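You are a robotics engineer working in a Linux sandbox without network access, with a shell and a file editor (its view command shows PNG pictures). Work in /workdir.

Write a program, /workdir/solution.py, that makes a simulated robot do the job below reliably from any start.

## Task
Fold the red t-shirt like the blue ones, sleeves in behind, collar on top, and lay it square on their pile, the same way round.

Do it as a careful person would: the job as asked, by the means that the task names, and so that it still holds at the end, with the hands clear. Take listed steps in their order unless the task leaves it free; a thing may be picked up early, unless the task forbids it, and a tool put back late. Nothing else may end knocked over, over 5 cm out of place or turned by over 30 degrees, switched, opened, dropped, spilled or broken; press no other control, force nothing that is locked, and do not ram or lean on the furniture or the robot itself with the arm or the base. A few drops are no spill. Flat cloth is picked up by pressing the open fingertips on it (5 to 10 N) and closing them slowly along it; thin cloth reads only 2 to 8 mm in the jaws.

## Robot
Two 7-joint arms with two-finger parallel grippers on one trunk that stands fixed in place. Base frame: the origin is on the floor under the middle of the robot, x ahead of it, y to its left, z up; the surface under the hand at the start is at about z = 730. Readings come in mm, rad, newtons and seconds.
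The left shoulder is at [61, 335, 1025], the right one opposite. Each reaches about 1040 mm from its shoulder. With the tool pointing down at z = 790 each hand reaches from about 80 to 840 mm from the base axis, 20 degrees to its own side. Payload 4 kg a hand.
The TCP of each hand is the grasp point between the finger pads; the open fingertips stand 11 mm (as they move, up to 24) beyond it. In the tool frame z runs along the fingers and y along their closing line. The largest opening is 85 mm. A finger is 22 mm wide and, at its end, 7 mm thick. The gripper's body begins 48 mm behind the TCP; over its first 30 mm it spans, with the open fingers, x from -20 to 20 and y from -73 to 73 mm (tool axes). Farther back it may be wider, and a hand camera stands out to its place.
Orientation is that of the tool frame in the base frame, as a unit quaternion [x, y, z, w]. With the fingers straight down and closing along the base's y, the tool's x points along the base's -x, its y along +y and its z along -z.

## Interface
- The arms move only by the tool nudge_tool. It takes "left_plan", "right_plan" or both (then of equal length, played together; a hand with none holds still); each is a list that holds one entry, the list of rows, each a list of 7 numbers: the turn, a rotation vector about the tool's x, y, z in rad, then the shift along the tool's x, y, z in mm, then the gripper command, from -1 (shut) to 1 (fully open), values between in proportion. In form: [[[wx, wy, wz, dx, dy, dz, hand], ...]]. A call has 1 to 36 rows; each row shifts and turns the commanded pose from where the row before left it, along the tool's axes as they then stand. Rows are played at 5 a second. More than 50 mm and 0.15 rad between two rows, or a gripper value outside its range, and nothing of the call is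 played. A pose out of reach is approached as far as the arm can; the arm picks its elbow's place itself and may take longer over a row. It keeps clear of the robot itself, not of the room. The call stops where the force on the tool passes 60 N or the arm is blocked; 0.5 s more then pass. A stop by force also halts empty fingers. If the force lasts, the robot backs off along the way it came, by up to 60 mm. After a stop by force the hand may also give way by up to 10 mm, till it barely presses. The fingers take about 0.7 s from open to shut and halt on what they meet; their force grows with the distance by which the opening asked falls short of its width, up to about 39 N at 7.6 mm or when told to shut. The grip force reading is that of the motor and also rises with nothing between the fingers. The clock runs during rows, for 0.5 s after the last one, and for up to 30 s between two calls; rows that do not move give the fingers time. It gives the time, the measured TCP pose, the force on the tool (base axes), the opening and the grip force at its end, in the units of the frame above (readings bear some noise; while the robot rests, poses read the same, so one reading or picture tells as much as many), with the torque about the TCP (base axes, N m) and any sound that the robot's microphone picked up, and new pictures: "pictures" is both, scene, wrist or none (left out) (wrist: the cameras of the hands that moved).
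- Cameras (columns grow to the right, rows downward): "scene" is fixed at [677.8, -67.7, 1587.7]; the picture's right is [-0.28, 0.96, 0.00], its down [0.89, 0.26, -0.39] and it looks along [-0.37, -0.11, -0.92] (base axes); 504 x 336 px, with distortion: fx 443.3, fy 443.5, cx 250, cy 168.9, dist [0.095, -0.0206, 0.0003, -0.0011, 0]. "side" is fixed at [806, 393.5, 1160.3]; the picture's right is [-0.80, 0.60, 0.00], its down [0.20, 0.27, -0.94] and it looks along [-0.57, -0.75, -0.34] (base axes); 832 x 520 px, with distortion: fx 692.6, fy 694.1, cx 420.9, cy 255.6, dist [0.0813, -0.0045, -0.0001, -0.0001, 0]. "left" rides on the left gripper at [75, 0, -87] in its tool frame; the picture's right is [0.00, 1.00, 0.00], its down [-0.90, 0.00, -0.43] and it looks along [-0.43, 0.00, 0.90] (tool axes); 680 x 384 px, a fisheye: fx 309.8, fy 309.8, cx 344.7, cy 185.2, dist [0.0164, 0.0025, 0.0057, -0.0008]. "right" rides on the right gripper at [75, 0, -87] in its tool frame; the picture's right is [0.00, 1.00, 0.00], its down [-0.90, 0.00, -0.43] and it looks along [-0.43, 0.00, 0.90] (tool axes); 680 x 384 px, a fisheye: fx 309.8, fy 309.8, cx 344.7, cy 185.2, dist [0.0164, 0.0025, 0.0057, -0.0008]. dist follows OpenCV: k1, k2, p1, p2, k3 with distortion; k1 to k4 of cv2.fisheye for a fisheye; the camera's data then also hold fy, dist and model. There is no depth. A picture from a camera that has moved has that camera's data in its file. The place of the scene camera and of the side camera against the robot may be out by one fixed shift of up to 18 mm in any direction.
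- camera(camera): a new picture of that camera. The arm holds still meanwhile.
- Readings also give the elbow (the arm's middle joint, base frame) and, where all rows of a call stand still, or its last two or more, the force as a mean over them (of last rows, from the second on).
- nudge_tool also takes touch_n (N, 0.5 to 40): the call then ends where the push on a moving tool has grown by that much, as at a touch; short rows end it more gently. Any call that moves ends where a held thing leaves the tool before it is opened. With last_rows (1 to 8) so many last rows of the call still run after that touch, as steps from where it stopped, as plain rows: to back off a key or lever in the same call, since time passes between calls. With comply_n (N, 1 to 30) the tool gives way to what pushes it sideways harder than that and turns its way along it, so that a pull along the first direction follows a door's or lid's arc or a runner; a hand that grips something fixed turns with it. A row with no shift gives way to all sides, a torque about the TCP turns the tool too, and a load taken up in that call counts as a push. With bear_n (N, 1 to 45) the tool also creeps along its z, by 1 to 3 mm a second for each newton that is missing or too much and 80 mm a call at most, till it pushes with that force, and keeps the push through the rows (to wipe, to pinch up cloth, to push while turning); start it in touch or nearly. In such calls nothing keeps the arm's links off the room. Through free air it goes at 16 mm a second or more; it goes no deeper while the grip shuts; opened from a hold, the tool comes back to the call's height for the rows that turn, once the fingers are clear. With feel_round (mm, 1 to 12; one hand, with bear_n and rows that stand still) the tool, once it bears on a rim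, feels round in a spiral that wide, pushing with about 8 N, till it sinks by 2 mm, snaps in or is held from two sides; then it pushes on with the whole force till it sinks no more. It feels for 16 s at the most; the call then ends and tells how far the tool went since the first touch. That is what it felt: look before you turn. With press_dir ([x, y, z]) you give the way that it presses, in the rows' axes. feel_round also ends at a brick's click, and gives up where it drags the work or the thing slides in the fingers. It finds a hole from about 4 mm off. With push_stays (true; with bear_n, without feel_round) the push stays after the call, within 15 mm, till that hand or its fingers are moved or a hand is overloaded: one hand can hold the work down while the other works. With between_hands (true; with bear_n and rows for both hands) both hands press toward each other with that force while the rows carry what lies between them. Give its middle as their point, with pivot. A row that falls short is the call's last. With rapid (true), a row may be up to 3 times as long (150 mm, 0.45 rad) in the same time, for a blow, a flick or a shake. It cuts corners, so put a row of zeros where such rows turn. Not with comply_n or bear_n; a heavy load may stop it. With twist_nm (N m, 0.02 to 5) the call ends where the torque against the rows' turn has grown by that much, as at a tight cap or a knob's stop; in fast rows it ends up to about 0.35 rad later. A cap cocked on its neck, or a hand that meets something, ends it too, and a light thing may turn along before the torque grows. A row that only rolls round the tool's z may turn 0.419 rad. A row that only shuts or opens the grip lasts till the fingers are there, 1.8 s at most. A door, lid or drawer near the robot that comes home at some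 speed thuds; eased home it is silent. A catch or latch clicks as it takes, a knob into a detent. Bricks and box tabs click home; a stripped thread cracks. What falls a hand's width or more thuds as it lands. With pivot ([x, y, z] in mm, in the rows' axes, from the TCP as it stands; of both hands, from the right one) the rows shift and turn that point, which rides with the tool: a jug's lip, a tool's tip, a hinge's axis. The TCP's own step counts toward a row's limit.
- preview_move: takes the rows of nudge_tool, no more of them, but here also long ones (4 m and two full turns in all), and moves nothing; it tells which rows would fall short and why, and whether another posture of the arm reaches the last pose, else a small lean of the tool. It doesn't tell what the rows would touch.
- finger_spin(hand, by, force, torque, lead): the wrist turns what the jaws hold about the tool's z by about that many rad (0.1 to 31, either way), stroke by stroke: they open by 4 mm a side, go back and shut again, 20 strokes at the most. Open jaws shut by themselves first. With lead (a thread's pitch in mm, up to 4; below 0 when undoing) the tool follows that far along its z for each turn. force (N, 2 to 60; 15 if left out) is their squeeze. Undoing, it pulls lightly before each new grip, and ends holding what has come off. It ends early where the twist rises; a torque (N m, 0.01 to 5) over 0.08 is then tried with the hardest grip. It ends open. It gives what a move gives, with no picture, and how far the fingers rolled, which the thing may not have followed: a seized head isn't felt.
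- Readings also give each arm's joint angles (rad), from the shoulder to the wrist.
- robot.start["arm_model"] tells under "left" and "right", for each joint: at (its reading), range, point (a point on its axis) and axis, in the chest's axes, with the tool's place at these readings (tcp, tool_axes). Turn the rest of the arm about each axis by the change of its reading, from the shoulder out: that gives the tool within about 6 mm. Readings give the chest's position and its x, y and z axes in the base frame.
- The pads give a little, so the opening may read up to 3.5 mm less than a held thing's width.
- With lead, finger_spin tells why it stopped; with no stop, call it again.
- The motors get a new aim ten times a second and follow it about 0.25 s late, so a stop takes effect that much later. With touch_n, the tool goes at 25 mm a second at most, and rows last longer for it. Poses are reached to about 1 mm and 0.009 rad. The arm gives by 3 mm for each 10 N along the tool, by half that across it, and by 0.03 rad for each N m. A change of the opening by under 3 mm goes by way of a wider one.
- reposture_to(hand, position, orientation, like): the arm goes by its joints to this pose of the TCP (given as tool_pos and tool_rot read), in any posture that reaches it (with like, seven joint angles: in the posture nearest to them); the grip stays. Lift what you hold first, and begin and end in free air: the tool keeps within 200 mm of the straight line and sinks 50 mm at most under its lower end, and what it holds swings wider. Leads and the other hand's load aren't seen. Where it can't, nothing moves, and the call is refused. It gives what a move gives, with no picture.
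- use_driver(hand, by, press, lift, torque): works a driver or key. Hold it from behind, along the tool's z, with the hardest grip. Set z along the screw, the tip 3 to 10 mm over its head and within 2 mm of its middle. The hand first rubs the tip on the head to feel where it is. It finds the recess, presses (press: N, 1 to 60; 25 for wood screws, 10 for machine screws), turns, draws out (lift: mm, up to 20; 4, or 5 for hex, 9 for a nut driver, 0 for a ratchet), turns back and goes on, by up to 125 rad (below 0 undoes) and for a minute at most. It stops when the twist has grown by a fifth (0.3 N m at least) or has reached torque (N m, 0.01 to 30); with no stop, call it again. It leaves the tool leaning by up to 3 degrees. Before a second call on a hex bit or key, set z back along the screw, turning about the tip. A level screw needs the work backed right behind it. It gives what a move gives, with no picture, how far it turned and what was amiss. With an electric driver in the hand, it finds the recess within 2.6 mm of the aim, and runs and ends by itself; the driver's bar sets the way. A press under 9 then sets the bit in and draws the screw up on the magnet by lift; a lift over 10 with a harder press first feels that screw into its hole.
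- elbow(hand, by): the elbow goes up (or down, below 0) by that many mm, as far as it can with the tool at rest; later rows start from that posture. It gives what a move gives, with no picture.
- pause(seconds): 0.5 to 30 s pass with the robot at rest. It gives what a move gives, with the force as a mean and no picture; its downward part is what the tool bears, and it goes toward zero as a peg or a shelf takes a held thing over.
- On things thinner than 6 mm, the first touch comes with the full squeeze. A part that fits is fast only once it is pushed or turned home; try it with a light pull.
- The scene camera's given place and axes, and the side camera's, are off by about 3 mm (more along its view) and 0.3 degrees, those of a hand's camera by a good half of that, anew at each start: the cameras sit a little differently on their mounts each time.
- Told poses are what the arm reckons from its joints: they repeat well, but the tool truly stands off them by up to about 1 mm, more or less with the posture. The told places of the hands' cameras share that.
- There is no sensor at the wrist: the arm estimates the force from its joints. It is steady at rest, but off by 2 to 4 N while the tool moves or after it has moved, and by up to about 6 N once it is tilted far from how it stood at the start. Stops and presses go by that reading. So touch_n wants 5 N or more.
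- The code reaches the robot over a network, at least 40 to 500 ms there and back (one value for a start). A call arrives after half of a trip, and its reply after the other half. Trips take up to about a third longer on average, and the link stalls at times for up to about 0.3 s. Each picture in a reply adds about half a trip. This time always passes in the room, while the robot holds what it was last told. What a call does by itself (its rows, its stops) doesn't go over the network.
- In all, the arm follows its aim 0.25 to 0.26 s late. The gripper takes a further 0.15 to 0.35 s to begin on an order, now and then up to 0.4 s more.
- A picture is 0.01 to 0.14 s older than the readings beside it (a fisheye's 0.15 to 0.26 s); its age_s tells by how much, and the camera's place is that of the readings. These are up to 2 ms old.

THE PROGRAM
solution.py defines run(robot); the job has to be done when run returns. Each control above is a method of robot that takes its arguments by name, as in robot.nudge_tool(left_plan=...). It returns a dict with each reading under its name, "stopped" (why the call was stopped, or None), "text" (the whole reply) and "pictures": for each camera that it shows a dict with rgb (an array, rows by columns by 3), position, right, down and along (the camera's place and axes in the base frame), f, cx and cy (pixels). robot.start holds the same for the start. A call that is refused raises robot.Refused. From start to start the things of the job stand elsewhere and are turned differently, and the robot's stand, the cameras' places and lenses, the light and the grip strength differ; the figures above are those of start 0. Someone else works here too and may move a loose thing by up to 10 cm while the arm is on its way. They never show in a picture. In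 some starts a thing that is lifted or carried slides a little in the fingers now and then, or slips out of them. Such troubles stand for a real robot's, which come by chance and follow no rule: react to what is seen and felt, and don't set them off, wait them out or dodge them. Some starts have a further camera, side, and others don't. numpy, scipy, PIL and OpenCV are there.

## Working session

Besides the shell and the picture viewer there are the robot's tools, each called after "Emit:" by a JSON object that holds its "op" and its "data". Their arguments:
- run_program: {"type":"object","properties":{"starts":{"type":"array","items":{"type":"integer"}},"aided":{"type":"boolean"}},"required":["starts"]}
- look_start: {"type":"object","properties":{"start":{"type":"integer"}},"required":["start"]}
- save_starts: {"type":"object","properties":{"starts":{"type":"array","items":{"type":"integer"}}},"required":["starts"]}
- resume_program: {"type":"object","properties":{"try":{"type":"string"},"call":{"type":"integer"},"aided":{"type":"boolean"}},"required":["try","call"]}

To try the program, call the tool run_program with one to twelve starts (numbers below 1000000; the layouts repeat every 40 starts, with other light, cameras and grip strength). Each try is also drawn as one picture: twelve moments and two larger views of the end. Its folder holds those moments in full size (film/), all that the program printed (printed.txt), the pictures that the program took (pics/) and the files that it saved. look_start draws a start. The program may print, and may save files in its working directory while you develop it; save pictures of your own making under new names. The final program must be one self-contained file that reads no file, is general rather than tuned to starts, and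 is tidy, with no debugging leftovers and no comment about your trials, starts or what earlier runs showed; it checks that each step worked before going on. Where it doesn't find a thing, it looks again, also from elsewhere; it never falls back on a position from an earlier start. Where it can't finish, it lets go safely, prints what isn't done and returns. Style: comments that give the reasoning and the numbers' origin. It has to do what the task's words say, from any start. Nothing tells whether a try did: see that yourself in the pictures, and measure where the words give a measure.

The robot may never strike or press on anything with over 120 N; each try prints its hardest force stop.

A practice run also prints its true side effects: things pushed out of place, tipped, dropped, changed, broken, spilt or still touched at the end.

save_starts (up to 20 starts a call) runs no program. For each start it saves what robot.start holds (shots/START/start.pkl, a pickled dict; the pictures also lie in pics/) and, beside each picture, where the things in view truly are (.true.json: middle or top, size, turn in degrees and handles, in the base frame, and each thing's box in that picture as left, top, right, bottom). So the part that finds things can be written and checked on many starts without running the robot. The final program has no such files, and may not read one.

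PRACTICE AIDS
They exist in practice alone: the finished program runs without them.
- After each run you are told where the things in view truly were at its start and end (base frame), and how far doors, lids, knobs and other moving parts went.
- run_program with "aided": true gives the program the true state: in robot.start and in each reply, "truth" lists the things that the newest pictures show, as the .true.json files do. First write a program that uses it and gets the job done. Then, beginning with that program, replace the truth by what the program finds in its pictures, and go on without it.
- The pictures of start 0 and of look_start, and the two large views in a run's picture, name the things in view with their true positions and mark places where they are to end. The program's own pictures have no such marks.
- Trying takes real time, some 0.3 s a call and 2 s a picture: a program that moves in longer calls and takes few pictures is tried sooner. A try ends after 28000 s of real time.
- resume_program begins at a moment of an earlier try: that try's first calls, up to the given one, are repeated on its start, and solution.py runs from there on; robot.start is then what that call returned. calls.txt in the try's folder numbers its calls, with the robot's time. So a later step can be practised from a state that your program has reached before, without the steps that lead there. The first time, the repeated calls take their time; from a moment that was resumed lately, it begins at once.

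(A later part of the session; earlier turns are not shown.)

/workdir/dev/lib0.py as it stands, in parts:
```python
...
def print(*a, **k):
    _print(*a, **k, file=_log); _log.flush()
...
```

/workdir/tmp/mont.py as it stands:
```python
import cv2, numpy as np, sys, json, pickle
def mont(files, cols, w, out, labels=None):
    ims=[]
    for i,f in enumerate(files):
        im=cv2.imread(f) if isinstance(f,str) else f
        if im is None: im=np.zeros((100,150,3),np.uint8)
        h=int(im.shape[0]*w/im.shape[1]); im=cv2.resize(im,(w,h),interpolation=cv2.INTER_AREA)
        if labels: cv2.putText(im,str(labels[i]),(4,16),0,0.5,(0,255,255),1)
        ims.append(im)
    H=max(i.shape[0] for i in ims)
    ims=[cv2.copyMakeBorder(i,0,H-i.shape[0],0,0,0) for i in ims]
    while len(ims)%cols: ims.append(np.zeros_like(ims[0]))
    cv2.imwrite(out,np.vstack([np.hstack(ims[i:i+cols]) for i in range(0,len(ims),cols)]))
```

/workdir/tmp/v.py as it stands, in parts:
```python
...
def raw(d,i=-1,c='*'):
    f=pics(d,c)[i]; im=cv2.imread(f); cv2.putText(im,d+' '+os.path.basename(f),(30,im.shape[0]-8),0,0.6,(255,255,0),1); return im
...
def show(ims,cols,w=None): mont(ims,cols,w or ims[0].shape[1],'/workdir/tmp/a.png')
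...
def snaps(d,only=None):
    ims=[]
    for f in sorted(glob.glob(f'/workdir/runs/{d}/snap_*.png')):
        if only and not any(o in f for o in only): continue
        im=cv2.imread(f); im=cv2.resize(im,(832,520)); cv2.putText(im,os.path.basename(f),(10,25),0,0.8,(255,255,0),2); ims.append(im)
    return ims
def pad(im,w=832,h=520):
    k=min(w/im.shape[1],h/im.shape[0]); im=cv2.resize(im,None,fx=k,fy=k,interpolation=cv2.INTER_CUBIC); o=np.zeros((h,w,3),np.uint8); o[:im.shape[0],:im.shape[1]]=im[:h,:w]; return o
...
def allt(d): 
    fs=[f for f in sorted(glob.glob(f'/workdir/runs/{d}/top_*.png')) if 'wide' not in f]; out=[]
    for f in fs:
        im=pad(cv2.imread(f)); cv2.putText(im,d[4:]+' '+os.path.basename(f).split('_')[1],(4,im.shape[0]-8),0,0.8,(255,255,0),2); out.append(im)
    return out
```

```bash
cd /workdir; cat src/c_see.py src/f_run.py
```

```text
# ---------------------------------------------------------------------------------------------
# Seeing
# ---------------------------------------------------------------------------------------------
CELL = 2.0          # mm a pixel of the view from above: about what a hand camera resolves from 550 mm
CLOTH = 3.0         # the height of a shirt lying flat

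# The right half of the open gripper in its own camera's picture: columns from the middle, rows.
OWN_FINGER = np.array([(103, 226), (130, 226), (172, 280), (195, 297), (243, 293), (258, 315), (292, 384),
                       (0, 384), (0, 364), (64, 364), (100, 380), (124, 342), (96, 272)])


def disc(radius):
    size = 2 * int(radius / CELL) + 1
    return cv2.getStructuringElement(cv2.MORPH_ELLIPSE, (size, size))


def seen_from(picture, places, heights):
    """A fisheye picture's colours at these places, as parts of the bench's white, and their weights."""
    colour = np.log(cv2.GaussianBlur(picture["rgb"].astype(np.float32), (0, 0), 0.6) + 4)
    white = (colour[..., 1] > np.percentile(colour[..., 1], 80)) & (np.abs(colour[..., 0] - colour[..., 1]) < 0.25)
    colour = np.exp(colour - np.median(colour[white], axis=0)).astype(np.float32)

    ray = np.dstack([places.real, places.imag, BENCH_Z + heights]) - picture["position"]
    across = ray @ picture["right"] + 1j * (ray @ picture["down"])
    off_axis = np.arctan2(np.abs(across), ray @ picture["along"])
    pixel = unit(across) * off_axis * np.polyval([*picture["dist"][::-1], 1], off_axis ** 2)
    pixel[off_axis > 1.1] = -9
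    column = (picture["cx"] + picture["f"] * pixel.real).astype(np.float32)
    row = (picture["cy"] + picture["fy"] * pixel.imag).astype(np.float32)

    free = np.ones(colour.shape[:2], np.uint8)
    for side in (1, -1):
        cv2.fillPoly(free, [np.int32(OWN_FINGER * [side, 1] + [picture["cx"], 0])], 0)
    free = cv2.distanceTransform(np.pad(free, 1), cv2.DIST_L2, 3)[1:-1, 1:-1]
    # Steep and near views count most: there a fold's height shifts it least.
    far = np.linalg.norm(ray, axis=-1)
    weight = np.clip(cv2.remap(free, column, row, cv2.INTER_LINEAR) / 12 - 0.15, 0, 1) ** 2
    return cv2.remap(colour, column, row, cv2.INTER_LINEAR), weight * (ray[..., 2] / far) ** 16 * (400 / far) ** 4


def largest_patch(mask):
    """A mask's largest piece, with its holes (the print) filled."""
    mask = cv2.morphologyEx(mask.astype(np.uint8), cv2.MORPH_OPEN, disc(2))
    mask = cv2.morphologyEx(mask, cv2.MORPH_CLOSE, disc(4))
    outlines = cv2.findContours(mask, cv2.RETR_EXTERNAL, cv2.CHAIN_APPROX_NONE)[0]
    patch = np.zeros_like(mask)
    if outlines:
        cv2.drawContours(patch, [max(outlines, key=cv2.contourArea)], 0, 1, cv2.FILLED)
    return patch > 0


class Box(namedtuple("Box", "middle way length width")):
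    """A rectangle on the bench; `way` points along its length, to the collar where it has one."""

    @classmethod
    def around(cls, points):
        middle, (a, b), turn = cv2.minAreaRect(xy(points).astype(np.float32))
        return cls(complex(*middle), toward(turn if a > b else turn + 90), max(a, b), min(a, b))

    def local(self, at):
        return (at - self.middle) / self.way

    def outside(self, at):
        """How far places lie outside the rectangle; below 0 within it."""
        own = self.local(at)
        return np.maximum(np.abs(own.real) - self.length / 2, np.abs(own.imag) - self.width / 2)

    def corners(self):
        return self.middle + self.way * np.array([a * self.length + b * self.width
                                                  for a in (0.5, -0.5) for b in (0.5j, -0.5j)])


class View:
    """The bench between two corners as from straight above, pieced together from pictures."""

    def __init__(self, pictures, low, high, surface=lambda at: np.zeros(at.shape)):
        self.places = np.arange(high.real, low.real, -CELL)[:, None] + 1j * np.arange(high.imag, low.imag, -CELL)
        heights = surface(self.places) + CLOTH
        colours, weights = map(np.array, zip(*(seen_from(p, self.places, heights) for p in pictures)))
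        self.seen = weights.sum(0) > 0
        colour = (colours * weights[..., None]).sum(0) / (weights.sum(0)[..., None] + 1e-30)
        colour[~self.seen] = 1
        self.colour = colour  #DEV
        self.bright = colour[..., 1].astype(np.float32)
        # Log ratios to green don't change in a shadow. The red cloth reads about 0.55 and 0.15,
        # the blue -0.25 and 0.3; the bounds lie halfway to the bench's white.
        reddish, bluish = np.log(colour[..., 0] / colour[..., 1]), np.log(colour[..., 2] / colour[..., 1])
        self.tint = np.hypot(reddish, bluish)
        # A raised fold shows at another place in each picture, so only what is red in all good ones counts.
        agreed = np.all((colours[..., 0] > np.exp(0.27) * colours[..., 1]) | (weights <= 0.02 * weights.max(0)), axis=0)
        self.red = largest_patch(agreed & (reddish > 0.27) & (bluish > -0.03))
        self.any_blue = (reddish < -0.05) & (bluish - reddish > 0.27)
        self.blue = largest_patch(self.any_blue)

    def dark_lines(self):
        """How much darker than their surroundings narrow things are, from 0 to 1."""
        return 1 - self.bright / cv2.morphologyEx(self.bright, cv2.MORPH_CLOSE, np.ones((21, 21)))

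    def rim(self):
        """The red cloth's outline, where it is not merely the end of the pictures, and its outward normals."""
        outlines = cv2.findContours(self.red.astype(np.uint8), cv2.RETR_EXTERNAL, cv2.CHAIN_APPROX_NONE)[0]
        if not outlines:
            raise Setback("the red shirt was not seen")
        cells = tuple(max(outlines, key=len)[:, 0, ::-1].T)
        points = sum(np.roll(self.places[cells], k) for k in range(-2, 3)) / 5
        sense = np.sign(np.sum((points.conjugate() * np.roll(points, -1)).imag))
        normals = -1j * sense * unit(np.roll(points, -5) - np.roll(points, 5))
        true = cv2.erode(self.seen.astype(np.uint8), disc(6))[cells] > 0
        return points[true], normals[true]

    def rim_along(self, at, way):
        """Where the red cloth ends, going from a place on it along `way`."""
        own = (self.rim()[0] - at) / way
        ahead = own.real[(np.abs(own.imag) < 5) & (own.real > 0)]
        if not ahead.size:
            raise Setback("an edge of the shirt was not seen")
        return at + way * ahead.min()

    def print_on(self, cloth, near=None):
        """The middle of the shirts' round white print on this cloth, and what part of its ring shows."""
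        inner = cv2.erode(cloth.astype(np.uint8), disc(6)) > 0
        if not inner.any():
            return 0j, 0.0
        pale = inner & (self.bright > 1.25 * np.median(self.bright[inner])) & (self.tint < 0.6 * np.median(self.tint[inner]))
        ring = np.abs(np.hypot(*np.mgrid[-32:33, -32:33]) * CELL - PRINT_RADIUS) < 4
        shows = cv2.filter2D(cv2.dilate(pale.astype(np.float32), disc(2)), -1, ring / ring.sum(), borderType=cv2.BORDER_CONSTANT)
        if near is not None:
            shows *= np.abs(self.places - near) < 35
        best = shows > 0.9 * shows.max()
        return (self.places[best].mean(), shows.max()) if best.any() else (0j, 0.0)
    def keep(self, name, marks=(), dots=()):  #DEV
        im = np.clip(self.colour[..., ::-1] * 220, 0, 255).astype(np.uint8); hi = self.places[0, 0]  #DEV
        px = lambda z: (int((hi.imag - z.imag) / CELL), int((hi.real - z.real) / CELL))  #DEV
        for z in dots: cv2.circle(im, px(z), 1, (0, 255, 255), -1)  #DEV
        for z in marks: cv2.circle(im, px(z), 5, (0, 255, 0), 2)  #DEV
        View.count = getattr(View, "count", 0) + 1  #DEV
        cv2.imwrite(f"top_{View.count:02d}{name}_{int(hi.real)}_{int(hi.imag)}.png", im)  #DEV


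class Bench:
    """The room there is to work in: the bench's edge, two walls, the pile, and others' things."""

    def __init__(self, arms):
        self.arms = arms
        for hand in HANDS:
            arms.stand_upright(hand, eye(hand, 400 + 1j * SHOULDER[hand].imag, 590))
        # Rows of pictures across all that the arms can reach; more rows if the first don't show both piles.
        pictures = []
        for row, x in enumerate((350, 740, 550, 220)):
            pictures += arms.look({h: eye(h, x + 1j * SHOULDER[h].imag, 590) for h in HANDS})
            view = View(pictures, 100 - 1150j, 1120 + 800j)
            if row > 0 and min(view.red.sum(), view.blue.sum()) * CELL ** 2 > 150 ** 2:
                break
        else:
            raise Setback("the red shirt and the pile of blue ones were not both found")
        self.pile = Box.around(view.places[view.blue])
        self.pile_top = 30.0        # a first guess: two folded shirts
        self.find_edges(view)
        # Until a closer look, all is taken as free between the pile and a shirt's length from it.
        self.left = self.pile.corners().imag.max() + LENGTH
        nearer = self.look_over()
        self.measure_pile(pictures + nearer, nearer[1::2])
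        self.find_things(self.view(nearer))
        arms.floor = self.floor
        view.keep("wide", [self.near + 1j * self.right, self.back + 1j * self.left, *self.pile.corners()])  #DEV

    def find_edges(self, view):
        """The bench stands square to the robot. Floor shows before it, and a dark seam at each wall."""
        x, y = view.places[:, 0].real, view.places[0].imag
        pile = self.pile.corners()
        beside_pile = np.abs(y - pile.imag.max() - 330) < 220
        bench = (view.seen & (view.tint < 0.15) & (view.bright > 0.5)) | view.red
        self.near = x[(bench[:, beside_pile].mean(axis=1) < 0.5) & (x < self.pile.middle.real)].max(initial=x.min())
        dark = view.dark_lines()
        self.back = x[np.argmax(np.median(dark[:, beside_pile], axis=1) * (x > pile.real.max()))]
        on_bench = (x > self.near) & (x < self.back)
        self.right = y[np.argmax(np.percentile(dark[on_bench], 30, axis=0) * (y < self.pile.middle.imag))]

    def surface(self, at):
        """The height of what lies under the red shirt at these places."""
        return np.where(self.pile.outside(at) < 0, self.pile_top, 0.0)

    def floor(self, p):
        """Keeps the fingers off the pile. At its height they span 90 by 22 mm, and more if they lean."""
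        across = 1j * toward(p[ROLL].real)
        fingers = p[AT] + np.array([26 * across, -26 * across, -0.6 * p[LEAN]])
        return self.pile_top + 15 if self.pile.outside(fingers).min() < 20 else 0.0

    def view(self, pictures):
        return View(pictures, complex(self.near - 60, self.right), complex(self.back, self.left + 160), self.surface)

    def pile_view(self, pictures, height):
        """The pile and what lies round it, all taken to be at one height."""
        return View(pictures, self.pile.middle - 340 - 340j, self.pile.middle + 340 + 340j, lambda at: np.full(at.shape, height))

    def look_over(self):
        """Left and right pictures in turn. The right ones are from over the pile, where its sides don't show."""
        near, far = ({"left": eye("left", complex(self.near + x, self.pile.middle.imag + 500), 520),
                      "right": eye("right", self.pile.middle + ahead, 520)} for x, ahead in ((170, -130), (500, 180)))
        # So near its shoulder, the right arm would swing its elbow into the wall unless it went by its joints.
        self.arms.move({"left": near["left"]})
        for hand in HANDS:
            if hand == "right" or self.arms.swing(hand) > 50:
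                self.arms.stand_upright(hand, near[hand])
        return self.arms.look(near) + self.arms.look(far)

    def survey(self):
        """Views of the whole place of work and of the pile's top; notes where the pile now is."""
        pictures = self.look_over()
        self.follow_pile(self.pile_view(pictures[1::2], self.pile_top))
        return self.view(pictures), self.pile_view(pictures[1::2], self.pile_top + 15)

    def measure_pile(self, pictures, from_above):
        """The lines of sight to the pile's print meet at the height of its top."""
        sights = []
        for picture in pictures:
            view = self.pile_view([picture], self.pile_top)
            at, shows = view.print_on(view.seen & (self.pile.outside(view.places) < -25))
            if shows > 0.6:
                x, y, z = picture["position"]
                sights.append((at, (complex(x, y) - at) / (z - BENCH_Z - self.pile_top)))
        if not sights:
            raise Setback("the print on the pile was not seen")
        at, slope = np.array(sights).T
        slope -= slope.mean()
        self.pile_top -= np.sum(at * slope.conj()).real / (np.sum(np.abs(slope) ** 2) + 0.01)
        view = self.pile_view(from_above, self.pile_top)
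        box = Box.around(view.places[view.blue])
        # The print lies below the middle of a folded shirt, away from the collar.
        self.pile = box._replace(way=-box.way * np.sign(box.local(at.mean()).real))
        note("pile measured", self.pile.middle, angle(self.pile.way), box.length, box.width, "top", self.pile_top, "sights", len(sights))  #DEV

    def follow_pile(self, view):
        """The pile may be half covered: shift it by the least that leaves no blue outside it and no bench inside."""
        cloth = cv2.dilate((view.red | view.blue | view.any_blue).astype(np.uint8), disc(6)) > 0
        blue = view.places[cv2.erode(view.any_blue.astype(np.uint8), disc(4)) > 0][::3]
        bare = view.places[view.seen & ~cloth][::3]

        def shifted(change):
            return self.pile._replace(middle=self.pile.middle + complex(*change[:2]), way=self.pile.way * toward(change[2] / 3))

        def misfit(change):
            box = shifted(change)
            # Beside the collar, bench shows 12 mm deep within the box.
            return (np.clip(box.outside(blue), 0, 120).sum() + np.clip(-12 - box.outside(bare), 0, 120).sum()
                    + 5 * np.linalg.norm(change))
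        self.pile = shifted(minimize(misfit, np.zeros(3), method="Nelder-Mead",
                                     options={"initial_simplex": 10 * np.eye(4, 3, -1), "xatol": 0.5, "fatol": 5}).x)
        note("pile", self.pile.middle, angle(self.pile.way))  #DEV

    def find_things(self, view):
        """Whatever is tinted or dark on the bench, and is no shirt, must not be brushed."""
        at = view.places
        shirts = cv2.dilate(view.red.astype(np.uint8), disc(50)) > 0
        things = ((view.tint > 0.17) | (view.dark_lines() > 0.25)) & ~shirts & (at.imag > self.pile.corners().imag.max() + 60)
        things &= (at.real > self.near + 20) & (at.real < self.back - 40)
        things = cv2.morphologyEx(things.astype(np.uint8), cv2.MORPH_OPEN, disc(2)) > 0
        self.things = at[things]
        self.left = self.things.imag.min(initial=self.pile.corners().imag.max() + 700)
        note("bench near", self.near, "back", self.back, "right", self.right, "left", self.left)  #DEV


# ---------------------------------------------------------------------------------------------
# Choosing the step
# ---------------------------------------------------------------------------------------------
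def folded(view, pile):
    """The box round the red shirt if it lies folded to the pile's width, print up, collar ahead; else None."""
    if view.red.sum() * CELL ** 2 < 120 ** 2:
        return None
    cloth = view.places[view.red]
    box = Box.around(cloth)
    # The steps leave the collar between the pile's direction and 60 degrees to the left.
    box = box._replace(way=box.way * np.sign((box.way / toward(25)).real))
    fills = len(cloth) * CELL ** 2 / (box.length * box.width)
    mark, shows = view.print_on(view.red)
    off = box.local(mark) - (box.length / 2 + PRINT)
    note("SEE box", box.middle, angle(box.way), box.length, box.width, "fills", round(float(fills), 3) * 100, "print off", off, shows * 100)  #DEV
    square = fills > 0.84 and abs(box.width - pile.width) < 52 and -25 < angle(box.way) < 75
    return box if square and shows > 0.7 and abs(off.real) < 30 and abs(off.imag) < 22 else None


def misfit(packet, pile):
    """The most by which a corner of the folded shirt lies off the pile's, along or across it."""
    return np.abs(xy((packet.corners() - pile.corners()) / pile.way)).max()


def fitting_steps(bench, turn):
    """Look, and give the steps that fit what is seen, the best first, each with its arguments; None when done."""
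    view, top = bench.survey()
    packet = folded(top, bench.pile)
    if packet and bench.pile.outside(packet.middle) < 0 and abs(packet.length - bench.pile.length) < 25:
        top.keep("onpile", [*bench.pile.corners()], packet.corners())  #DEV
        note("PACKET misfit", misfit(packet, bench.pile), (packet.corners() - bench.pile.corners()) / bench.pile.way)  #DEV
        if misfit(packet, bench.pile) < 18:
            yield None
        yield draw_square, packet
    box = folded(view, bench.pile)
    if box:
        view.keep("box", [], box.corners())  #DEV
        if box.length > bench.pile.length + 25:
            yield fold_across, view, box
        elif box.length > bench.pile.length - 25:
            yield lay_on_pile, view, box

    rim = Rim(view)
    match, tips = rim.match(), tips_of(view)
    side = max((1, -1), key=lambda side: match.shows(side, "side", "sleeve", "shoulder"))
    corner = rim.hem_corner(match, side)
    shoulder = match.shoulder_hold(side)
    front = view.print_on(view.red, near=match.at(PRINT))[1]
    note("MATCH score", match.score, "way", angle(match.way), "side", side, "corner", 100 * bool(corner), "shoulder", shoulder, "front", front * 100, {e: int(100 * match.shows(side, e)) for e in ("hem", "side", "armpit", "cuff", "sleeve", "shoulder", "neck")})  #DEV
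    view.keep("see", [match.at(PRINT), tips[0].at], match.at(POINTS)[match.gaps < 14])  #DEV
    flat = match.score > 75 and (match.shows(side, "armpit") > 0.5 or front > 0.4)
    if flat and shoulder and 15 < angle(match.way) < 150:
        if front > 0.2 and corner and match.shows(side, "shoulder") > 0.5:
            yield fold_lengthwise, view, match, corner, side
        # Where the hem corner doesn't lie flat, it is most likely the sharpest tip thereabouts.
        holds = [tip.within(20) for tip in tips if abs(tip.at - match.at(HEM_CORNER, side)) < 130]
        if corner:
            holds = [on_one_level(bench, corner.at(HEM_CORNER + np.arange(18, 70, 5) - 26j, side), match.way)]
        if holds:
            span = min(abs(shoulder - HEM_CORNER) - 28, abs(match.at(shoulder, side) - holds[0]))
            yield turn_over, match.at(shoulder, side), ridge("right", holds[0], match.way), span
    # A true hem corner is the best to begin with. Mere tips are taken in turn, lest a bad one be tried for ever.
    starts = [(corner.at(HEM_CORNER + 17 - 17j, side), None)] if flat and corner else []
    starts += [(tip.within(12), tip.inward) for tip in tips[turn // 2 % 3:]]
    for at, way in starts:
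        if lean_needed("right", at, 0) < 45 and at.real > bench.near + 20 and abs(bench.pile.outside(at)) > 30:
            yield open_out, spot("right", at, bench, way)
    raise Setback("no corner of the shirt is within reach")


def run(robot):
    arms = Arms(robot)
    DEV_T0[0] = arms.reading["time"]  #DEV
    try:
        bench = Bench(arms)
    except Setback as why:
        print(f"The shirt is not folded: {why}.")
        return
    taken, setbacks = [], 0
    for _ in range(STEPS):
        if arms.reading["time"] > DEV_T0[0] + DEV_T and not (taken and taken[-1] in (fold_across, lay_on_pile, draw_square)): break  #DEV
        try:
            for choice in fitting_steps(bench, setbacks):
                if choice is None:
                    print("The red shirt lies folded on the pile.")
                    note("DONE")  #DEV
                    return
                # A step that has led nowhere four times running gives way to the next best.
                step, *arguments = choice
                if step is open_out or taken[-4:].count(step) < 4:
                    break
            if step in DEV_STOP: return  #DEV
            taken.append(step)
            note("STEP", step.__name__)  #DEV
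            step(arms, bench, *arguments)
            setbacks = 0
        except Setback as why:
            setbacks += 1
            print(f"Trying again, since {why}.")
            note("SETBACK", why)  #DEV
            let_go(arms, bench)
    print("The red shirt does not lie folded on the pile: it did not come right in the steps allowed.")
STEPS = 12  #DEV
DEV_T0, DEV_T = [0], 180  #DEV
DEV_STOP = ()  #DEV
```

```bash
cd /workdir; cat src/d_shirt.py; cat tmp/v.py; cat dev/stop.py; cat dev/known.py; ls; ls tries 2>/dev/null | tail -30
```

```text
# ---------------------------------------------------------------------------------------------
# The shirt
# ---------------------------------------------------------------------------------------------
# Half of its outline, measured on the shirt lying flat, in its own frame: the real part runs up
# to the top of the shoulders, the imaginary part out from the middle line. Each name is that of
# the edge which begins at the point.
OUTLINE = [("hem", -655 + 0j), ("side", -655 + 240j), ("armpit", -258 + 240j), ("cuff", -270 + 289j),
           ("sleeve", -145 + 363j), ("shoulder", -52 + 207j), ("neck", 78j), (None, -20 + 0j)]
LENGTH, HEM_CORNER, SHOULDER_END = 655.0, -655 + 240j, -52 + 207j
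PRINT, PRINT_RADIUS = -235.0, 56.0      # the round print, which only the front has


def outline_samples():
    """Points 8 mm apart round the whole outline, their outward normals, and their edges' names."""
    points, normals, names = [], [], []
    for (name, a), (_, b) in zip(OUTLINE, OUTLINE[1:]):
        count = round(abs(b - a) / 8)
        points += [a + (b - a) * (k + 0.5) / count for k in range(count)]
        normals += [1j * unit(b - a)] * count
        names += [name] * count
    return np.append(points, np.conj(points)), np.append(normals, np.conj(normals)), np.array(names * 2)


POINTS, NORMALS, EDGES = outline_samples()
# Any straight fold looks like the side or the hem, but hardly anything like the notch of the armpit.
WORTH = np.select([np.isin(EDGES, ("side", "hem")), EDGES == "armpit"], [0.5, 3], 1)


def own_points(side):
    """The outline's points, mirrored so that those of the left (1) or right (-1) side have a positive imaginary part."""
    return POINTS if side > 0 else POINTS.conj()


class Match(namedtuple("Match", "origin way gaps")):
    """The flat shirt's outline laid over a view, with the gap from each of its points to the cloth's rim."""

    @property
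    def score(self):
        """One side lying flat from the neck to the hem scores about 115."""
        return WORTH @ np.clip((26 - self.gaps) / 18, 0, 1)

    def at(self, own, side=1):
        """The place of a point of the shirt, on its side to the left (1) or right (-1) of `way`."""
        return self.origin + self.way * (own if side > 0 else np.conj(own))

    def shows(self, side, *edges):
        """The part of these edges that lies about flat."""
        return np.mean(self.gaps[np.isin(EDGES, edges) & (own_points(side).imag > 0)] < 26)

    def shoulder_hold(self, side):
        """The own point, as near the shoulder's end as the edge lies flat, to take this side up by; or None."""
        own = own_points(side)
        edge = np.flatnonzero(np.isin(EDGES, ("sleeve", "shoulder")) & (own.imag > 0))
        flat = edge[np.convolve(self.gaps[edge] < 14, np.ones(7), "same") > 5.5]
        if not flat.size:
            return None
        best = flat[np.argmin(np.abs(own[flat] - SHOULDER_END))] % (len(POINTS) // 2)
        return POINTS[best] - 20 * NORMALS[best]


class Rim:
    """The cloth's rim in a view. Any part of it may be a fold instead of an edge of the shirt."""

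    def __init__(self, view):
        self.view = view
        self.points, self.normals = view.rim()
        self.tree = cKDTree(np.c_[xy(self.points), 25 * xy(self.normals)])

    def fit(self, origin, way, part=True, within=(40, 40, 30, 30, 24, 24, 24)):
        """Draw the outline, or a part of it, onto the rim by least squares, heeding ever nearer points only."""
        for bound in within:
            points, facing = origin + way * POINTS, way * NORMALS
            gaps, nearest = self.tree.query(np.c_[xy(points), 25 * xy(facing)])
            found = (gaps < bound) & part
            if found.sum() < 8:
                break
            points, facing = points[found], facing[found]
            centre = points.mean()
            effect = np.c_[xy(facing), ((points - centre).conj() * facing).imag / 200]
            error = ((self.points[nearest[found]] - points) * facing.conj()).real
            dx, dy, arc = np.linalg.solve(effect.T @ effect + 0.3 * np.eye(3), effect.T @ error)
            turn = np.exp(1j * arc / 200)
            origin, way = centre + (origin - centre) * turn + complex(dx, dy), way * turn
        return Match(origin, way, gaps)

    def match(self):
        """The whole outline's best fit."""
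        # Each pair of a rim point and an outline point votes for a turn and a place of the shirt's middle.
        way = self.normals[::4, None] / NORMALS
        middle = self.points[::4, None] - way * (POINTS + LENGTH / 2)
        votes = np.stack([angle(way) / 6, middle.real / 24, middle.imag / 24], -1).reshape(-1, 3).round()
        guesses, counts = np.unique(votes, axis=0, return_counts=True)
        matches = [self.fit(24 * complex(x, y) + toward(6 * turn) * LENGTH / 2, toward(6 * turn))
                   for turn, x, y in guesses[np.argsort(-counts)[:120]]]
        # Crumpled cloth draws in, so little of it lies outside the true outline; and a print shows where that has it.
        cloth = self.view.places[self.view.red][::37]
        mark, shows = self.view.print_on(self.view.red)

        def merit(match):
            own = (cloth - match.origin) / match.way
            nearest = np.abs(own[:, None] - POINTS).argmin(axis=1)
            outside = np.mean(((own - POINTS[nearest]) / NORMALS[nearest]).real > 25)
            return match.score - 80 * outside + 25 * (shows > 0.4 and abs(match.at(PRINT) - mark) < 50)
        return max(matches, key=merit)

    def hem_corner(self, match, side):
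        """A fit to one hem corner alone, as the cloth may lie a little askew; None if that doesn't lie flat."""
        far = np.abs(own_points(side) - HEM_CORNER)
        corner = self.fit(match.origin, match.way, far < 220, (70, 50, 30, 22, 16, 16))
        flat = min(np.mean(corner.gaps[(far < 130) & (EDGES == edge)] < 14) for edge in ("hem", "side"))
        note("   corner flat", flat * 100, "off", abs(corner.at(HEM_CORNER, side) - match.at(HEM_CORNER, side)), "turn", angle(corner.way / match.way))  #DEV
        return corner if flat > 0.75 and abs(corner.at(HEM_CORNER, side) - match.at(HEM_CORNER, side)) < 58 else None


class Tip(namedtuple("Tip", "at inward")):
    """A tip of the cloth's rim, and the way into the cloth from there."""

    @classmethod
    def of(cls, view, at):
        return cls(at, unit(view.places[view.red & (np.abs(view.places - at) < 30)].mean() - at))

    def within(self, depth):
        return self.at + depth * self.inward


def tips_of(view):
    """The rim's tips: the sharpest first, and of two alike the one nearer the right hand."""
    rim, _ = view.rim()
    # A square corner covers a quarter of a circle round its tip, a straight edge a half.
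    cover = cKDTree(xy(view.places[view.red])).query_ball_point(xy(rim), 40, return_length=True) * CELL ** 2 / (np.pi * 40 ** 2)
    tips = []
    for point in rim[np.argsort(cover + 0.0007 * rim.real + 0.0003 * rim.imag)]:
        if all(abs(point - other) > 70 for other in tips):
            tips.append(point)
    return [Tip.of(view, tip) for tip in tips[:12]]
import sys,glob,os; sys.path.insert(0,'/workdir/tmp')
from mont import *
from geo import *
exec(open('/workdir/dev/known.py').read())
def pics(d,c='*'): return [f for f in sorted(glob.glob(f'/workdir/runs/{d}/pics/*_{c}.png')) if 'scene' not in f and 'side' not in f or c in('scene','side')]
def sid(d): return int(d.split('start')[1].split('_')[0])%40
def top(d,i=-1,c='*',res=2,z=732):
    f=pics(d,c)[i]; k=KNOWN[sid(d)][1]; b=dict(x0=k[0]-220,x1=k[0]+600,y0=k[1]-1000,y1=k[1]+120,res=res)
    im=grid(ortho(load(f),z=z,**b),**b); cv2.putText(im,d+' '+os.path.basename(f),(30,im.shape[0]-8),0,0.5,(255,255,0),1); return im
def raw(d,i=-1,c='*'):
    f=pics(d,c)[i]; im=cv2.imread(f); cv2.putText(im,d+' '+os.path.basename(f),(30,im.shape[0]-8),0,0.6,(255,255,0),1); return im
def runs(n): return sorted([os.path.basename(p) for p in glob.glob(f'/workdir/runs/{n:03d}_*')],key=sid)
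def show(ims,cols,w=None): mont(ims,cols,w or ims[0].shape[1],'/workdir/tmp/a.png')
def tops(d,name,scale=1.0,g=True):
    f=sorted(glob.glob(f'/workdir/runs/{d}/top_{name}_*.png'))
    if not f: return np.zeros((380,550,3),np.uint8)
    f=f[0]; x1,y1=map(int,f[:-4].split('_')[-2:]); im=cv2.imread(f); res=2/scale
    im=cv2.resize(im,None,fx=scale,fy=scale,interpolation=cv2.INTER_CUBIC if scale>1 else cv2.INTER_AREA)
    if g: grid(im,x0=x1-im.shape[0]*res+res,x1=x1,y0=y1-im.shape[1]*res+res,y1=y1,res=res)
    cv2.putText(im,d+' '+name,(30,im.shape[0]-8),0,0.5,(255,255,0),1); return im
def T(d,name,k=0,w=440,crop=None):
    f=sorted(glob.glob(f'/workdir/runs/{d}/top_[0-9][0-9]{name}_*.png'))
    if len(f)<=k: return np.zeros((int(w*760/1160),w,3),np.uint8)
    im=cv2.imread(f[k])
    im=cv2.resize(im,(w,int(w*760/1160)),interpolation=cv2.INTER_AREA if w<580 else cv2.INTER_CUBIC)
    cv2.putText(im,d[4:]+' '+os.path.basename(f[k]).split('_')[1],(4,im.shape[0]-5),0,0.45,(255,255,0),1); return im
def seq(d,w=440):
    n=len(glob.glob(f'/workdir/runs/{d}/top_*.png')); return [T(d,'*',k,w) for k in range(n) if 'wide' not in sorted(glob.glob(f'/workdir/runs/{d}/top_*.png'))[k]]
def snaps(d,only=None):
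    ims=[]
    for f in sorted(glob.glob(f'/workdir/runs/{d}/snap_*.png')):
        if only and not any(o in f for o in only): continue
        im=cv2.imread(f); im=cv2.resize(im,(832,520)); cv2.putText(im,os.path.basename(f),(10,25),0,0.8,(255,255,0),2); ims.append(im)
    return ims
def pad(im,w=832,h=520):
    k=min(w/im.shape[1],h/im.shape[0]); im=cv2.resize(im,None,fx=k,fy=k,interpolation=cv2.INTER_CUBIC); o=np.zeros((h,w,3),np.uint8); o[:im.shape[0],:im.shape[1]]=im[:h,:w]; return o
def TT(d,name,k=0):
    f=sorted(glob.glob(f'/workdir/runs/{d}/top_[0-9][0-9]{name}_*.png'))
    if len(f)<=k: return np.zeros((520,832,3),np.uint8)
    im=pad(cv2.imread(f[k])); cv2.putText(im,d[4:]+' '+os.path.basename(f[k]).split('_')[1],(4,im.shape[0]-8),0,0.8,(255,255,0),2); return im
def allt(d): 
    fs=[f for f in sorted(glob.glob(f'/workdir/runs/{d}/top_*.png')) if 'wide' not in f]; out=[]
    for f in fs:
        im=pad(cv2.imread(f)); cv2.putText(im,d[4:]+' '+os.path.basename(f).split('_')[1],(4,im.shape[0]-8),0,0.8,(255,255,0),2); out.append(im)
    return out
DEV_STOP = (open_out, turn_over, fold_lengthwise); STEPS = 5
KNOWN = {0: [[557, -108], [381, 320], [515, -469, -1]], 1: [[510, -159], [381, 320], [552, -473, -5]], 2: [[582, 78], [431, 470], [544, -311, 0]], 3: [[546, -11], [381, 420], [539, -388, 3]], 4: [[553, 100], [381, 520], [542, -266, -2]], 5: [[509, 85], [381, 520], [551, -299, 2]], 6: [[424, -351], [331, 70], [441, -712, -9]], 7: [[456, 30], [331, 470], [525, -317, 7]], 8: [[501, 31], [431, 470], [602, -303, -3]], 9: [[543, -49], [381, 370], [472, -406, 1]], 10: [[468, -209], [331, 270], [481, -516, -5]], 11: [[536, 109], [381, 520], [491, -278, 6]], 12: [[491, 78], [381, 520], [479, -264, -3]], 13: [[494, -59], [331, 370], [490, -420, -3]], 14: [[549, -368],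 [431, 70], [561, -710, -10]], 15: [[513, 42], [331, 470], [438, -304, 0]], 16: [[553, 98], [381, 520], [560, -270, -6]], 17: [[474, -204], [381, 220], [531, -594, 1]], 18: [[515, 65], [331, 470], [416, -351, 1]], 19: [[489, -435], [381, 20], [470, -790, -3]], 20: [[439, -281], [331, 170], [401, -607, 1]], 21: [[461, -60], [381, 420], [505, -373, 4]], 22: [[538, 33], [431, 470], [572, -339, 4]], 23: [[434, 46], [331, 470], [438, -327, 8]], 24: [[537, -109], [381, 370], [478, -402, -6]], 25: [[516, -4], [331, 420], [409, -378, -1]], 26: [[574, -70], [381, 370], [570, -412, -5]], 27: [[448, -35], [331, 370], [464, -405, -6]], 28: [[416, -115], [331, 320], [435, -485, 1]], 29: [[569, 76], [431, 470], [519, -345, 1]], 30: [[519, -100], [331, 320], [459, -461, -2]], 31: [[582, -132], [381, 320], [487, -468, -5]], 32: [[544, -26], [381, 420], [499, -366, -5]], 33: [[469, 57], [381, 470], [534, -308, -2]], 34: [[633, 123], [481, 520], [697, -267, -3]], 35: [[586, 65], [431, 470], [534, -327, 6]], 36: [[537, -13], [331, 420], [489, -376, 7]], 37: [[609, 43], [431, 470], [611, -309, -8]], 38: [[444, -58], [331, 320], [481, -438, 2]], 39: [[579, -135], [381, 270], [487, -530, 6]]}
__pycache__
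build.sh
dev
pics
runs
shots
solution.py
src
start0
tmp
```

```bash
cd /workdir; ls runs | tail -20; python3 -c "
exec(open('tmp/v.py').read())
d='024_start91'
ims=snaps(d); print(len(ims))
ims+= [raw('022_start91',-1,'left')]
show([pad(i) for i in ims],2,700)
"; ls runs/024_start91 runs/024_start91/film; cat runs/024_start91/log.txt | tail -50
```

```text
015_start102
015_start81
015_start83
015_start85
015_start89
015_start91
015_start92
015_start93
015_start95
015_start96
015_start98
016_start91
017_start91
018_start91
019_start91
020_start91
021_start91
022_start91
023_start91
024_start91
4
runs/024_start91:
calls.txt
film
film.png
log.txt
pics
printed.txt
snap_01_hang.png
snap_02_down.png
snap_03_upright.png
snap_04_laid.png
solution.py
top_01wide_1120_800.png
top_02box_946_667.png
top_03see_946_667.png

runs/024_start91/film:
00_159s.png
01_168s.png
02_179s.png
03_190s.png
04_203s.png
05_216s.png
06_229s.png
07_242s.png
08_256s.png
09_270s.png
10_285s.png
11_289s.png
  #1 repos t=228.6 real=217 L(364,335,462) r-0 l19 o85.3 F3 sw5 R(628,-278,391) r6 l19 o84.8 F2 sw6 ey-315
  #2 repos t=231.0 real=220 L(365,335,462) r-0 l19 o85.3 F3 sw6 R(364,-335,462) r0 l19 o84.8 F2 sw2 ey-332
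  #3 nudge t=232.4 real=224 L(315,335,463) r0 l19 o85.3 F2 sw9 R(315,-334,463) r-0 l19 o84.8 F2 sw12 ey-324
     truth [[448, 164, 731], [551, 100, 732], [527, 187, 746], [545, 119, 740], [620, 224, 732]] 0.3 770.0
  #4 nudge t=235.6 real=229 L(680,334,458) r-0 l22 o85.3 F3 sw4 R(680,-335,461) r0 l22 o84.8 F2 sw5 ey-340
     truth [[448, 164, 731], [551, 100, 732], [527, 187, 746], [545, 119, 740], [620, 224, 732]] 0.3 770.0
  #5 nudge t=238.7 real=232 L(378,238,394) r-17 l19 o85.3 F2 sw21 R(680,-335,461) r0 l22 o84.8 F3 sw5 ey-340
  #6 repos t=242.3 real=234 L(378,238,394) r-17 l19 o85.3 F2 sw20 R(325,-279,393) r12 l19 o84.8 F4 sw5 ey-362
  #7 nudge t=243.5 real=237 L(378,238,392) r-17 l19 o85.3 F2 sw22 R(325,-279,392) r12 l19 o84.8 F3 sw5 ey-362
     truth [[448, 164, 731], [551, 100, 732], [527, 187, 746], [545, 119, 740], [620, 224, 732]] 0.3 770.0
  #8 nudge t=246.2 real=241 L(707,234,393) r-9 l19 o85.3 F2 sw12 R(634,-276,392) r6 l19 o84.8 F1 sw5 ey-315
     truth [[448, 164, 731], [551, 100, 732], [527, 187, 746], [545, 119, 740], [620, 224, 732]] 0.3 770.0
pile measured (490.8-275j) 5.4 364.3 277.0 top 32.7 sights 8
bench near 242.0 back 946.0 right -484.0 left 507.7
  #9 nudge t=249.2 real=244 L(377,236,393) r-18 l19 o85.3 F3 sw23 R(634,-276,392) r6 l19 o84.8 F2 sw5 ey-315
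  #10 repos t=251.9 real=246 L(378,236,393) r-17 l19 o85.3 F4 sw21 R(326,-282,392) r11 l19 o84.8 F3 sw5 ey-360
  #11 nudge t=253.1 real=249 L(378,236,393) r-17 l19 o85.3 F4 sw21 R(326,-282,392) r11 l19 o84.8 F2 sw6 ey-359
     truth [[448, 164, 731], [551, 100, 732], [527, 187, 746], [545, 119, 740], [620, 224, 732]] 0.3 770.0
  #12 nudge t=255.8 real=253 L(707,231,393) r-9 l19 o85.3 F3 sw13 R(635,-279,394) r6 l19 o84.8 F1 sw4 ey-316
     truth [[448, 164, 731], [551, 100, 732], [527, 187, 746], [545, 119, 740], [620, 224, 732]] 0.3 770.0
pile (483.1-272.8j) 5.3
SEE box (501.1-23.8j) 0.0 412.0 182.0 fills 43.0 print off (-472.1+23.8j) 0.0
SEE box (508.6+112.9j) 42.9 364.8 294.0 fills 89.3 print off (-3.7-15.4j) 100.0
STEP lay_on_pile
  #13 nudge t=260.7 real=269 L(445,219,14) r43 l16 o62.8 F3 sw42 R(605,49,16) r43 l14 o61.1 F1 sw16 ey-148
  #14 nudge t=265.1 real=316 L(450,214,12) r43 l17 o11.1 F13 sw48 R(600,56,12) r43 l15 o14.5 F12 sw17 ey-147
  #15 nudge t=270.0 real=369 L(398,-167,258) r5 l9 o8.0 F5 sw12 R(418,-380,265) r6 l10 o11.5 F6 sw2 ey-335
   snap hang [[444, -136, 919], [435, -344, 926], [450, -239, 964], [418, -300, 965], [506, -267, 932]] 1035.0
  #17 nudge t=273.0 real=403 L(533,-156,114) r5 l32 o8.0 F9 sw24 R(556,-371,113) r6 l32 o11.5 F5 sw65 ey-428
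   snap down [[590, -121, 795], [591, -330, 787], [590, -228, 835], [562, -287, 821], [647, -253, 815]] 903.0
  #19 nudge t=275.0 real=433 L(501,-158,61) r6 l1 o8.0 F8 sw29 R(523,-373,61) r6 l1 o11.5 F9 sw80 ey-279
   snap upright [[577, -129, 769], [572, -332, 770], [556, -229, 781], [522, -286, 787], [628, -253, 771]] 829.0
  #21 nudge t=278.5 real=474 L(501,-154,186) r6 l0 o59.2 F3 sw22 R(522,-378,189) r5 l1 o59.2 F1 sw72 ey-281
   snap laid [[578, -128, 768], [572, -331, 771], [557, -229, 778], [526, -285, 792], [629, -253, 771]] 833.0
  #23 nudge t=281.7 real=477 L(380,237,395) r-17 l19 o83.6 F2 sw5 R(522,-377,189) r5 l1 o59.2 F1 sw72 ey-281
  #24 repos t=284.8 real=479 L(380,236,395) r-17 l19 o83.2 F2 sw5 R(318,-280,393) r12 l19 o59.2 F2 sw2 ey-368
  #25 nudge t=286.1 real=483 L(378,238,392) r-17 l19 o83.2 F1 sw5 R(319,-280,393) r12 l19 o85.3 F2 sw1 ey-368
     truth [[578, -128, 768], [572, -331, 771], [557, -229, 778], [526, -285, 792], [629, -253, 771]] 0.2 833.0
  #26 nudge t=288.8 real=487 L(707,232,392) r-9 l19 o83.6 F2 sw4 R(628,-277,393) r6 l19 o85.3 F2 sw8 ey-313
     truth [[578, -128, 768], [572, -331, 771], [557, -229, 778], [526, -285, 792], [629, -253, 771]] 0.2 833.0
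pile (482-273.4j) 5.1
SEE box (500.8-269.1j) 97.9 308.6 293.1 fills 87.0 print off (70.9+39.6j) 58.4
SEE box (502.3-282.8j) 95.3 300.3 298.3 fills 88.5 print off (85.7+36.3j) 64.2
   corner flat 0.0 off 0.0 turn -0.0
MATCH score 64.8 way -141.8 side -1 corner 0 shoulder (-71.2+200.2j) front 0.0 {'hem': 0, 'side': 26, 'armpit': 83, 'cuff': 100, 'sleeve': 100, 'shoulder': 100, 'neck': 10}
```

View /workdir/tmp/a.png

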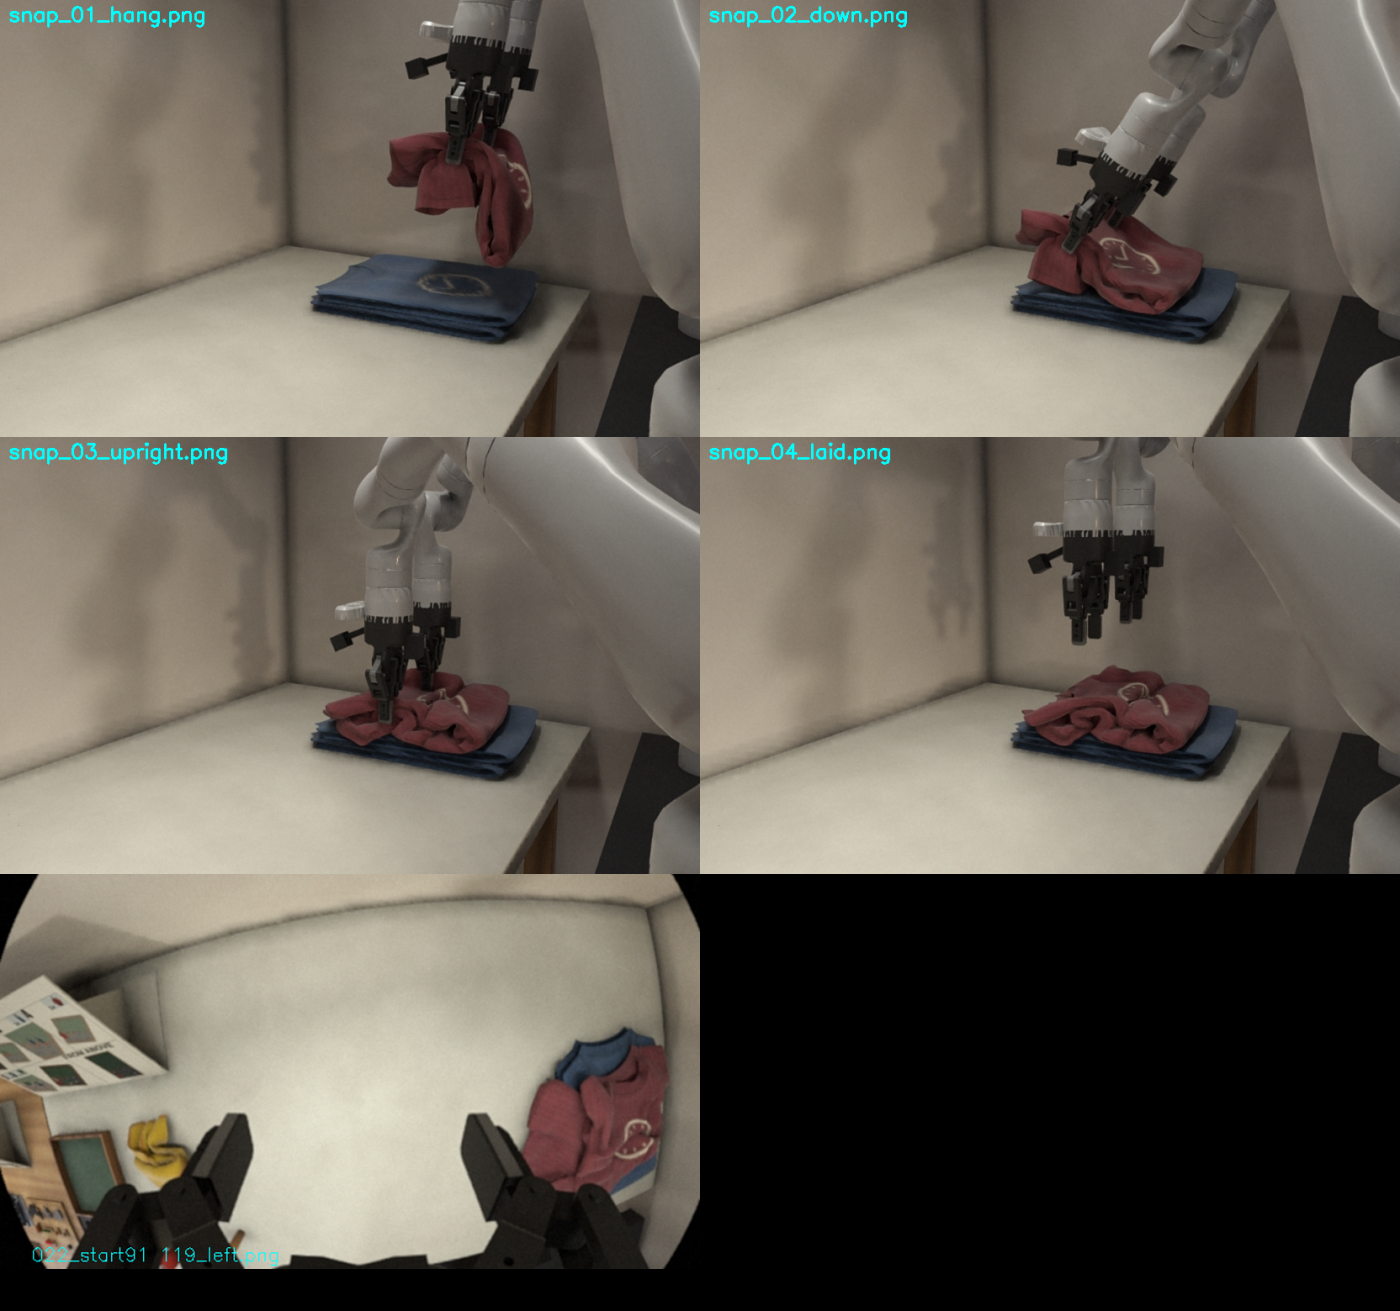

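View /workdir/start0/pics/000_side.png

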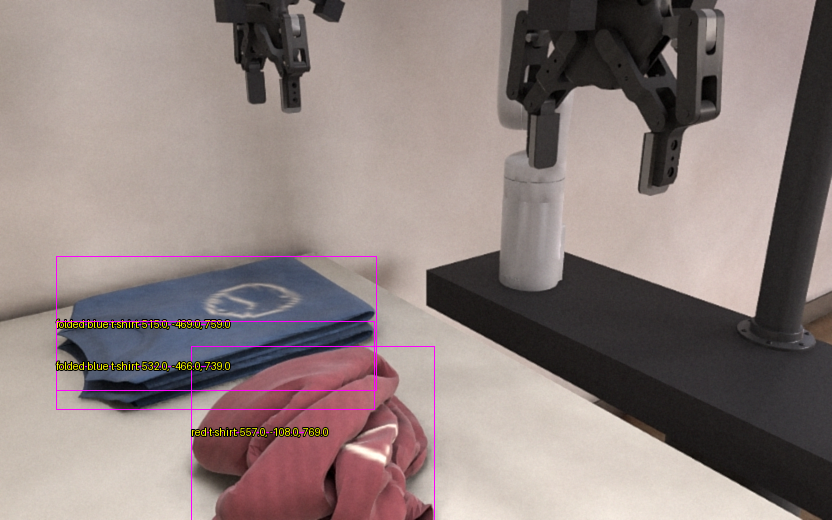

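```bash
cd /workdir; for d in tmp/src_014 tmp/src_015; do echo == $d; awk '/^def lay_on_pile|^def fold_across/,/^def draw_square/' $d/e_steps.py | head -50; done; ls runs | cut -c1-3 | uniq -c; grep -l "STEP lay_on_pile\|STEP fold_across" runs/*/log.txt
```

```text
== tmp/src_014
def fold_across(arms, bench, view, strip):
    """Pinch the strip up where its cross fold belongs, and lay it on the pile, the hem end beneath."""
    pile, length = bench.pile, bench.pile.length + 5
    own = strip.local(view.places[view.red])
    fold = own.real.max() - length
    across = own.imag[np.abs(own.real - fold) < 15]
    # Both hands lean to the right: that keeps the right one's camera off the wall beside the pile.
    arms.pinch({hand: ridge(hand, strip.middle + strip.way * complex(fold, edge), -1j * strip.way, lean=21)
                for hand, edge in zip(HANDS, (across.max() - 24, across.min() + 24))})
    line = Line(arms, stretch=2, lean=30)
    way = 1j * pile.way
    end = pile.middle - pile.way * length / 2
    hang = end + pile.way * (length + 45)
    height = bench.pile_top + length + 40
    # Where the left hand can't reach, the shirt is laid short of the pile and drawn on afterward.
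    short = way * max(shortfall("left", at + way * line.span / 2, up, way) for at, up in ((hang, height), (end, 50)))
    note("cross: short", abs(short), "span", line.span)  #DEV
    line.carry(height, hang + short, height, way)
    arms.move(line.at(end + short + pile.way * 25, bench.pile_top + 35, way),
              {**line.at(end + short, bench.pile_top + 17, way), "step": 14}, step=28)
    arms.check_hold(*HANDS)
    arms.release(*HANDS)


def draw_square(arms, bench, packet):
== tmp/src_015
def fold_across(arms, bench, view, strip):
    """Pinch the strip up where its cross fold belongs, and lay it on the pile, the hem end beneath."""
    pile, length = bench.pile, bench.pile.length + 5
    own = strip.local(view.places[view.red])
    fold = own.real.max() - length
    across = own.imag[np.abs(own.real - fold) < 15]
    # Both hands lean to the right: that keeps the right one's camera off the wall beside the pile.
    arms.pinch({hand: ridge(hand, strip.middle + strip.way * complex(fold, edge), -1j * strip.way, lean=21)
                for hand, edge in zip(HANDS, (across.max() - 24, across.min() + 24))})
    line = Line(arms, stretch=-10, lean=30)
    way = 1j * pile.way
    end = pile.middle - pile.way * length / 2
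    hang = end + pile.way * (length + 45)
    height = bench.pile_top + length + 40
    # Where the left hand can't reach, the shirt is laid short of the pile and drawn on afterward.
    short = way * max(shortfall("left", at + way * line.span / 2, up, way) for at, up in ((hang, height), (end, 50)))
    note("cross: short", abs(short), "span", line.span)  #DEV
    line.carry(height, hang + short, height, way)
    arms.move(line.at(end + short + pile.way * 25, bench.pile_top + 35, way),
              {**line.at(end + short, bench.pile_top + 17, way), "step": 14}, step=28)
    arms.check_hold(*HANDS)
    arms.release(*HANDS)


def draw_square(arms, bench, packet):
      1 002
      1 004
      4 005
      8 006
      1 007
      1 008
      1 009
      1 010
      2 011
     12 012
     12 013
     12 014
     12 015
      1 016
      1 017
      1 018
      1 019
      1 020
      1 021
      1 022
      1 023
      1 024
runs/015_start83/log.txt
runs/015_start91/log.txt
runs/015_start92/log.txt
runs/015_start93/log.txt
runs/015_start96/log.txt
runs/015_start98/log.txt
runs/020_start91/log.txt
runs/021_start91/log.txt
runs/022_start91/log.txt
runs/023_start91/log.txt
runs/024_start91/log.txt
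```

```bash
cd /workdir; python3 -c "
exec(open('tmp/v.py').read())
ims=[]
for d in ['015_start91','015_start92','015_start93','015_start95','015_start96','015_start98','015_start83']:
    a=allt(d); ims+=a[-2:]
show(ims,4,470)
"
```

```text
(no output)
```

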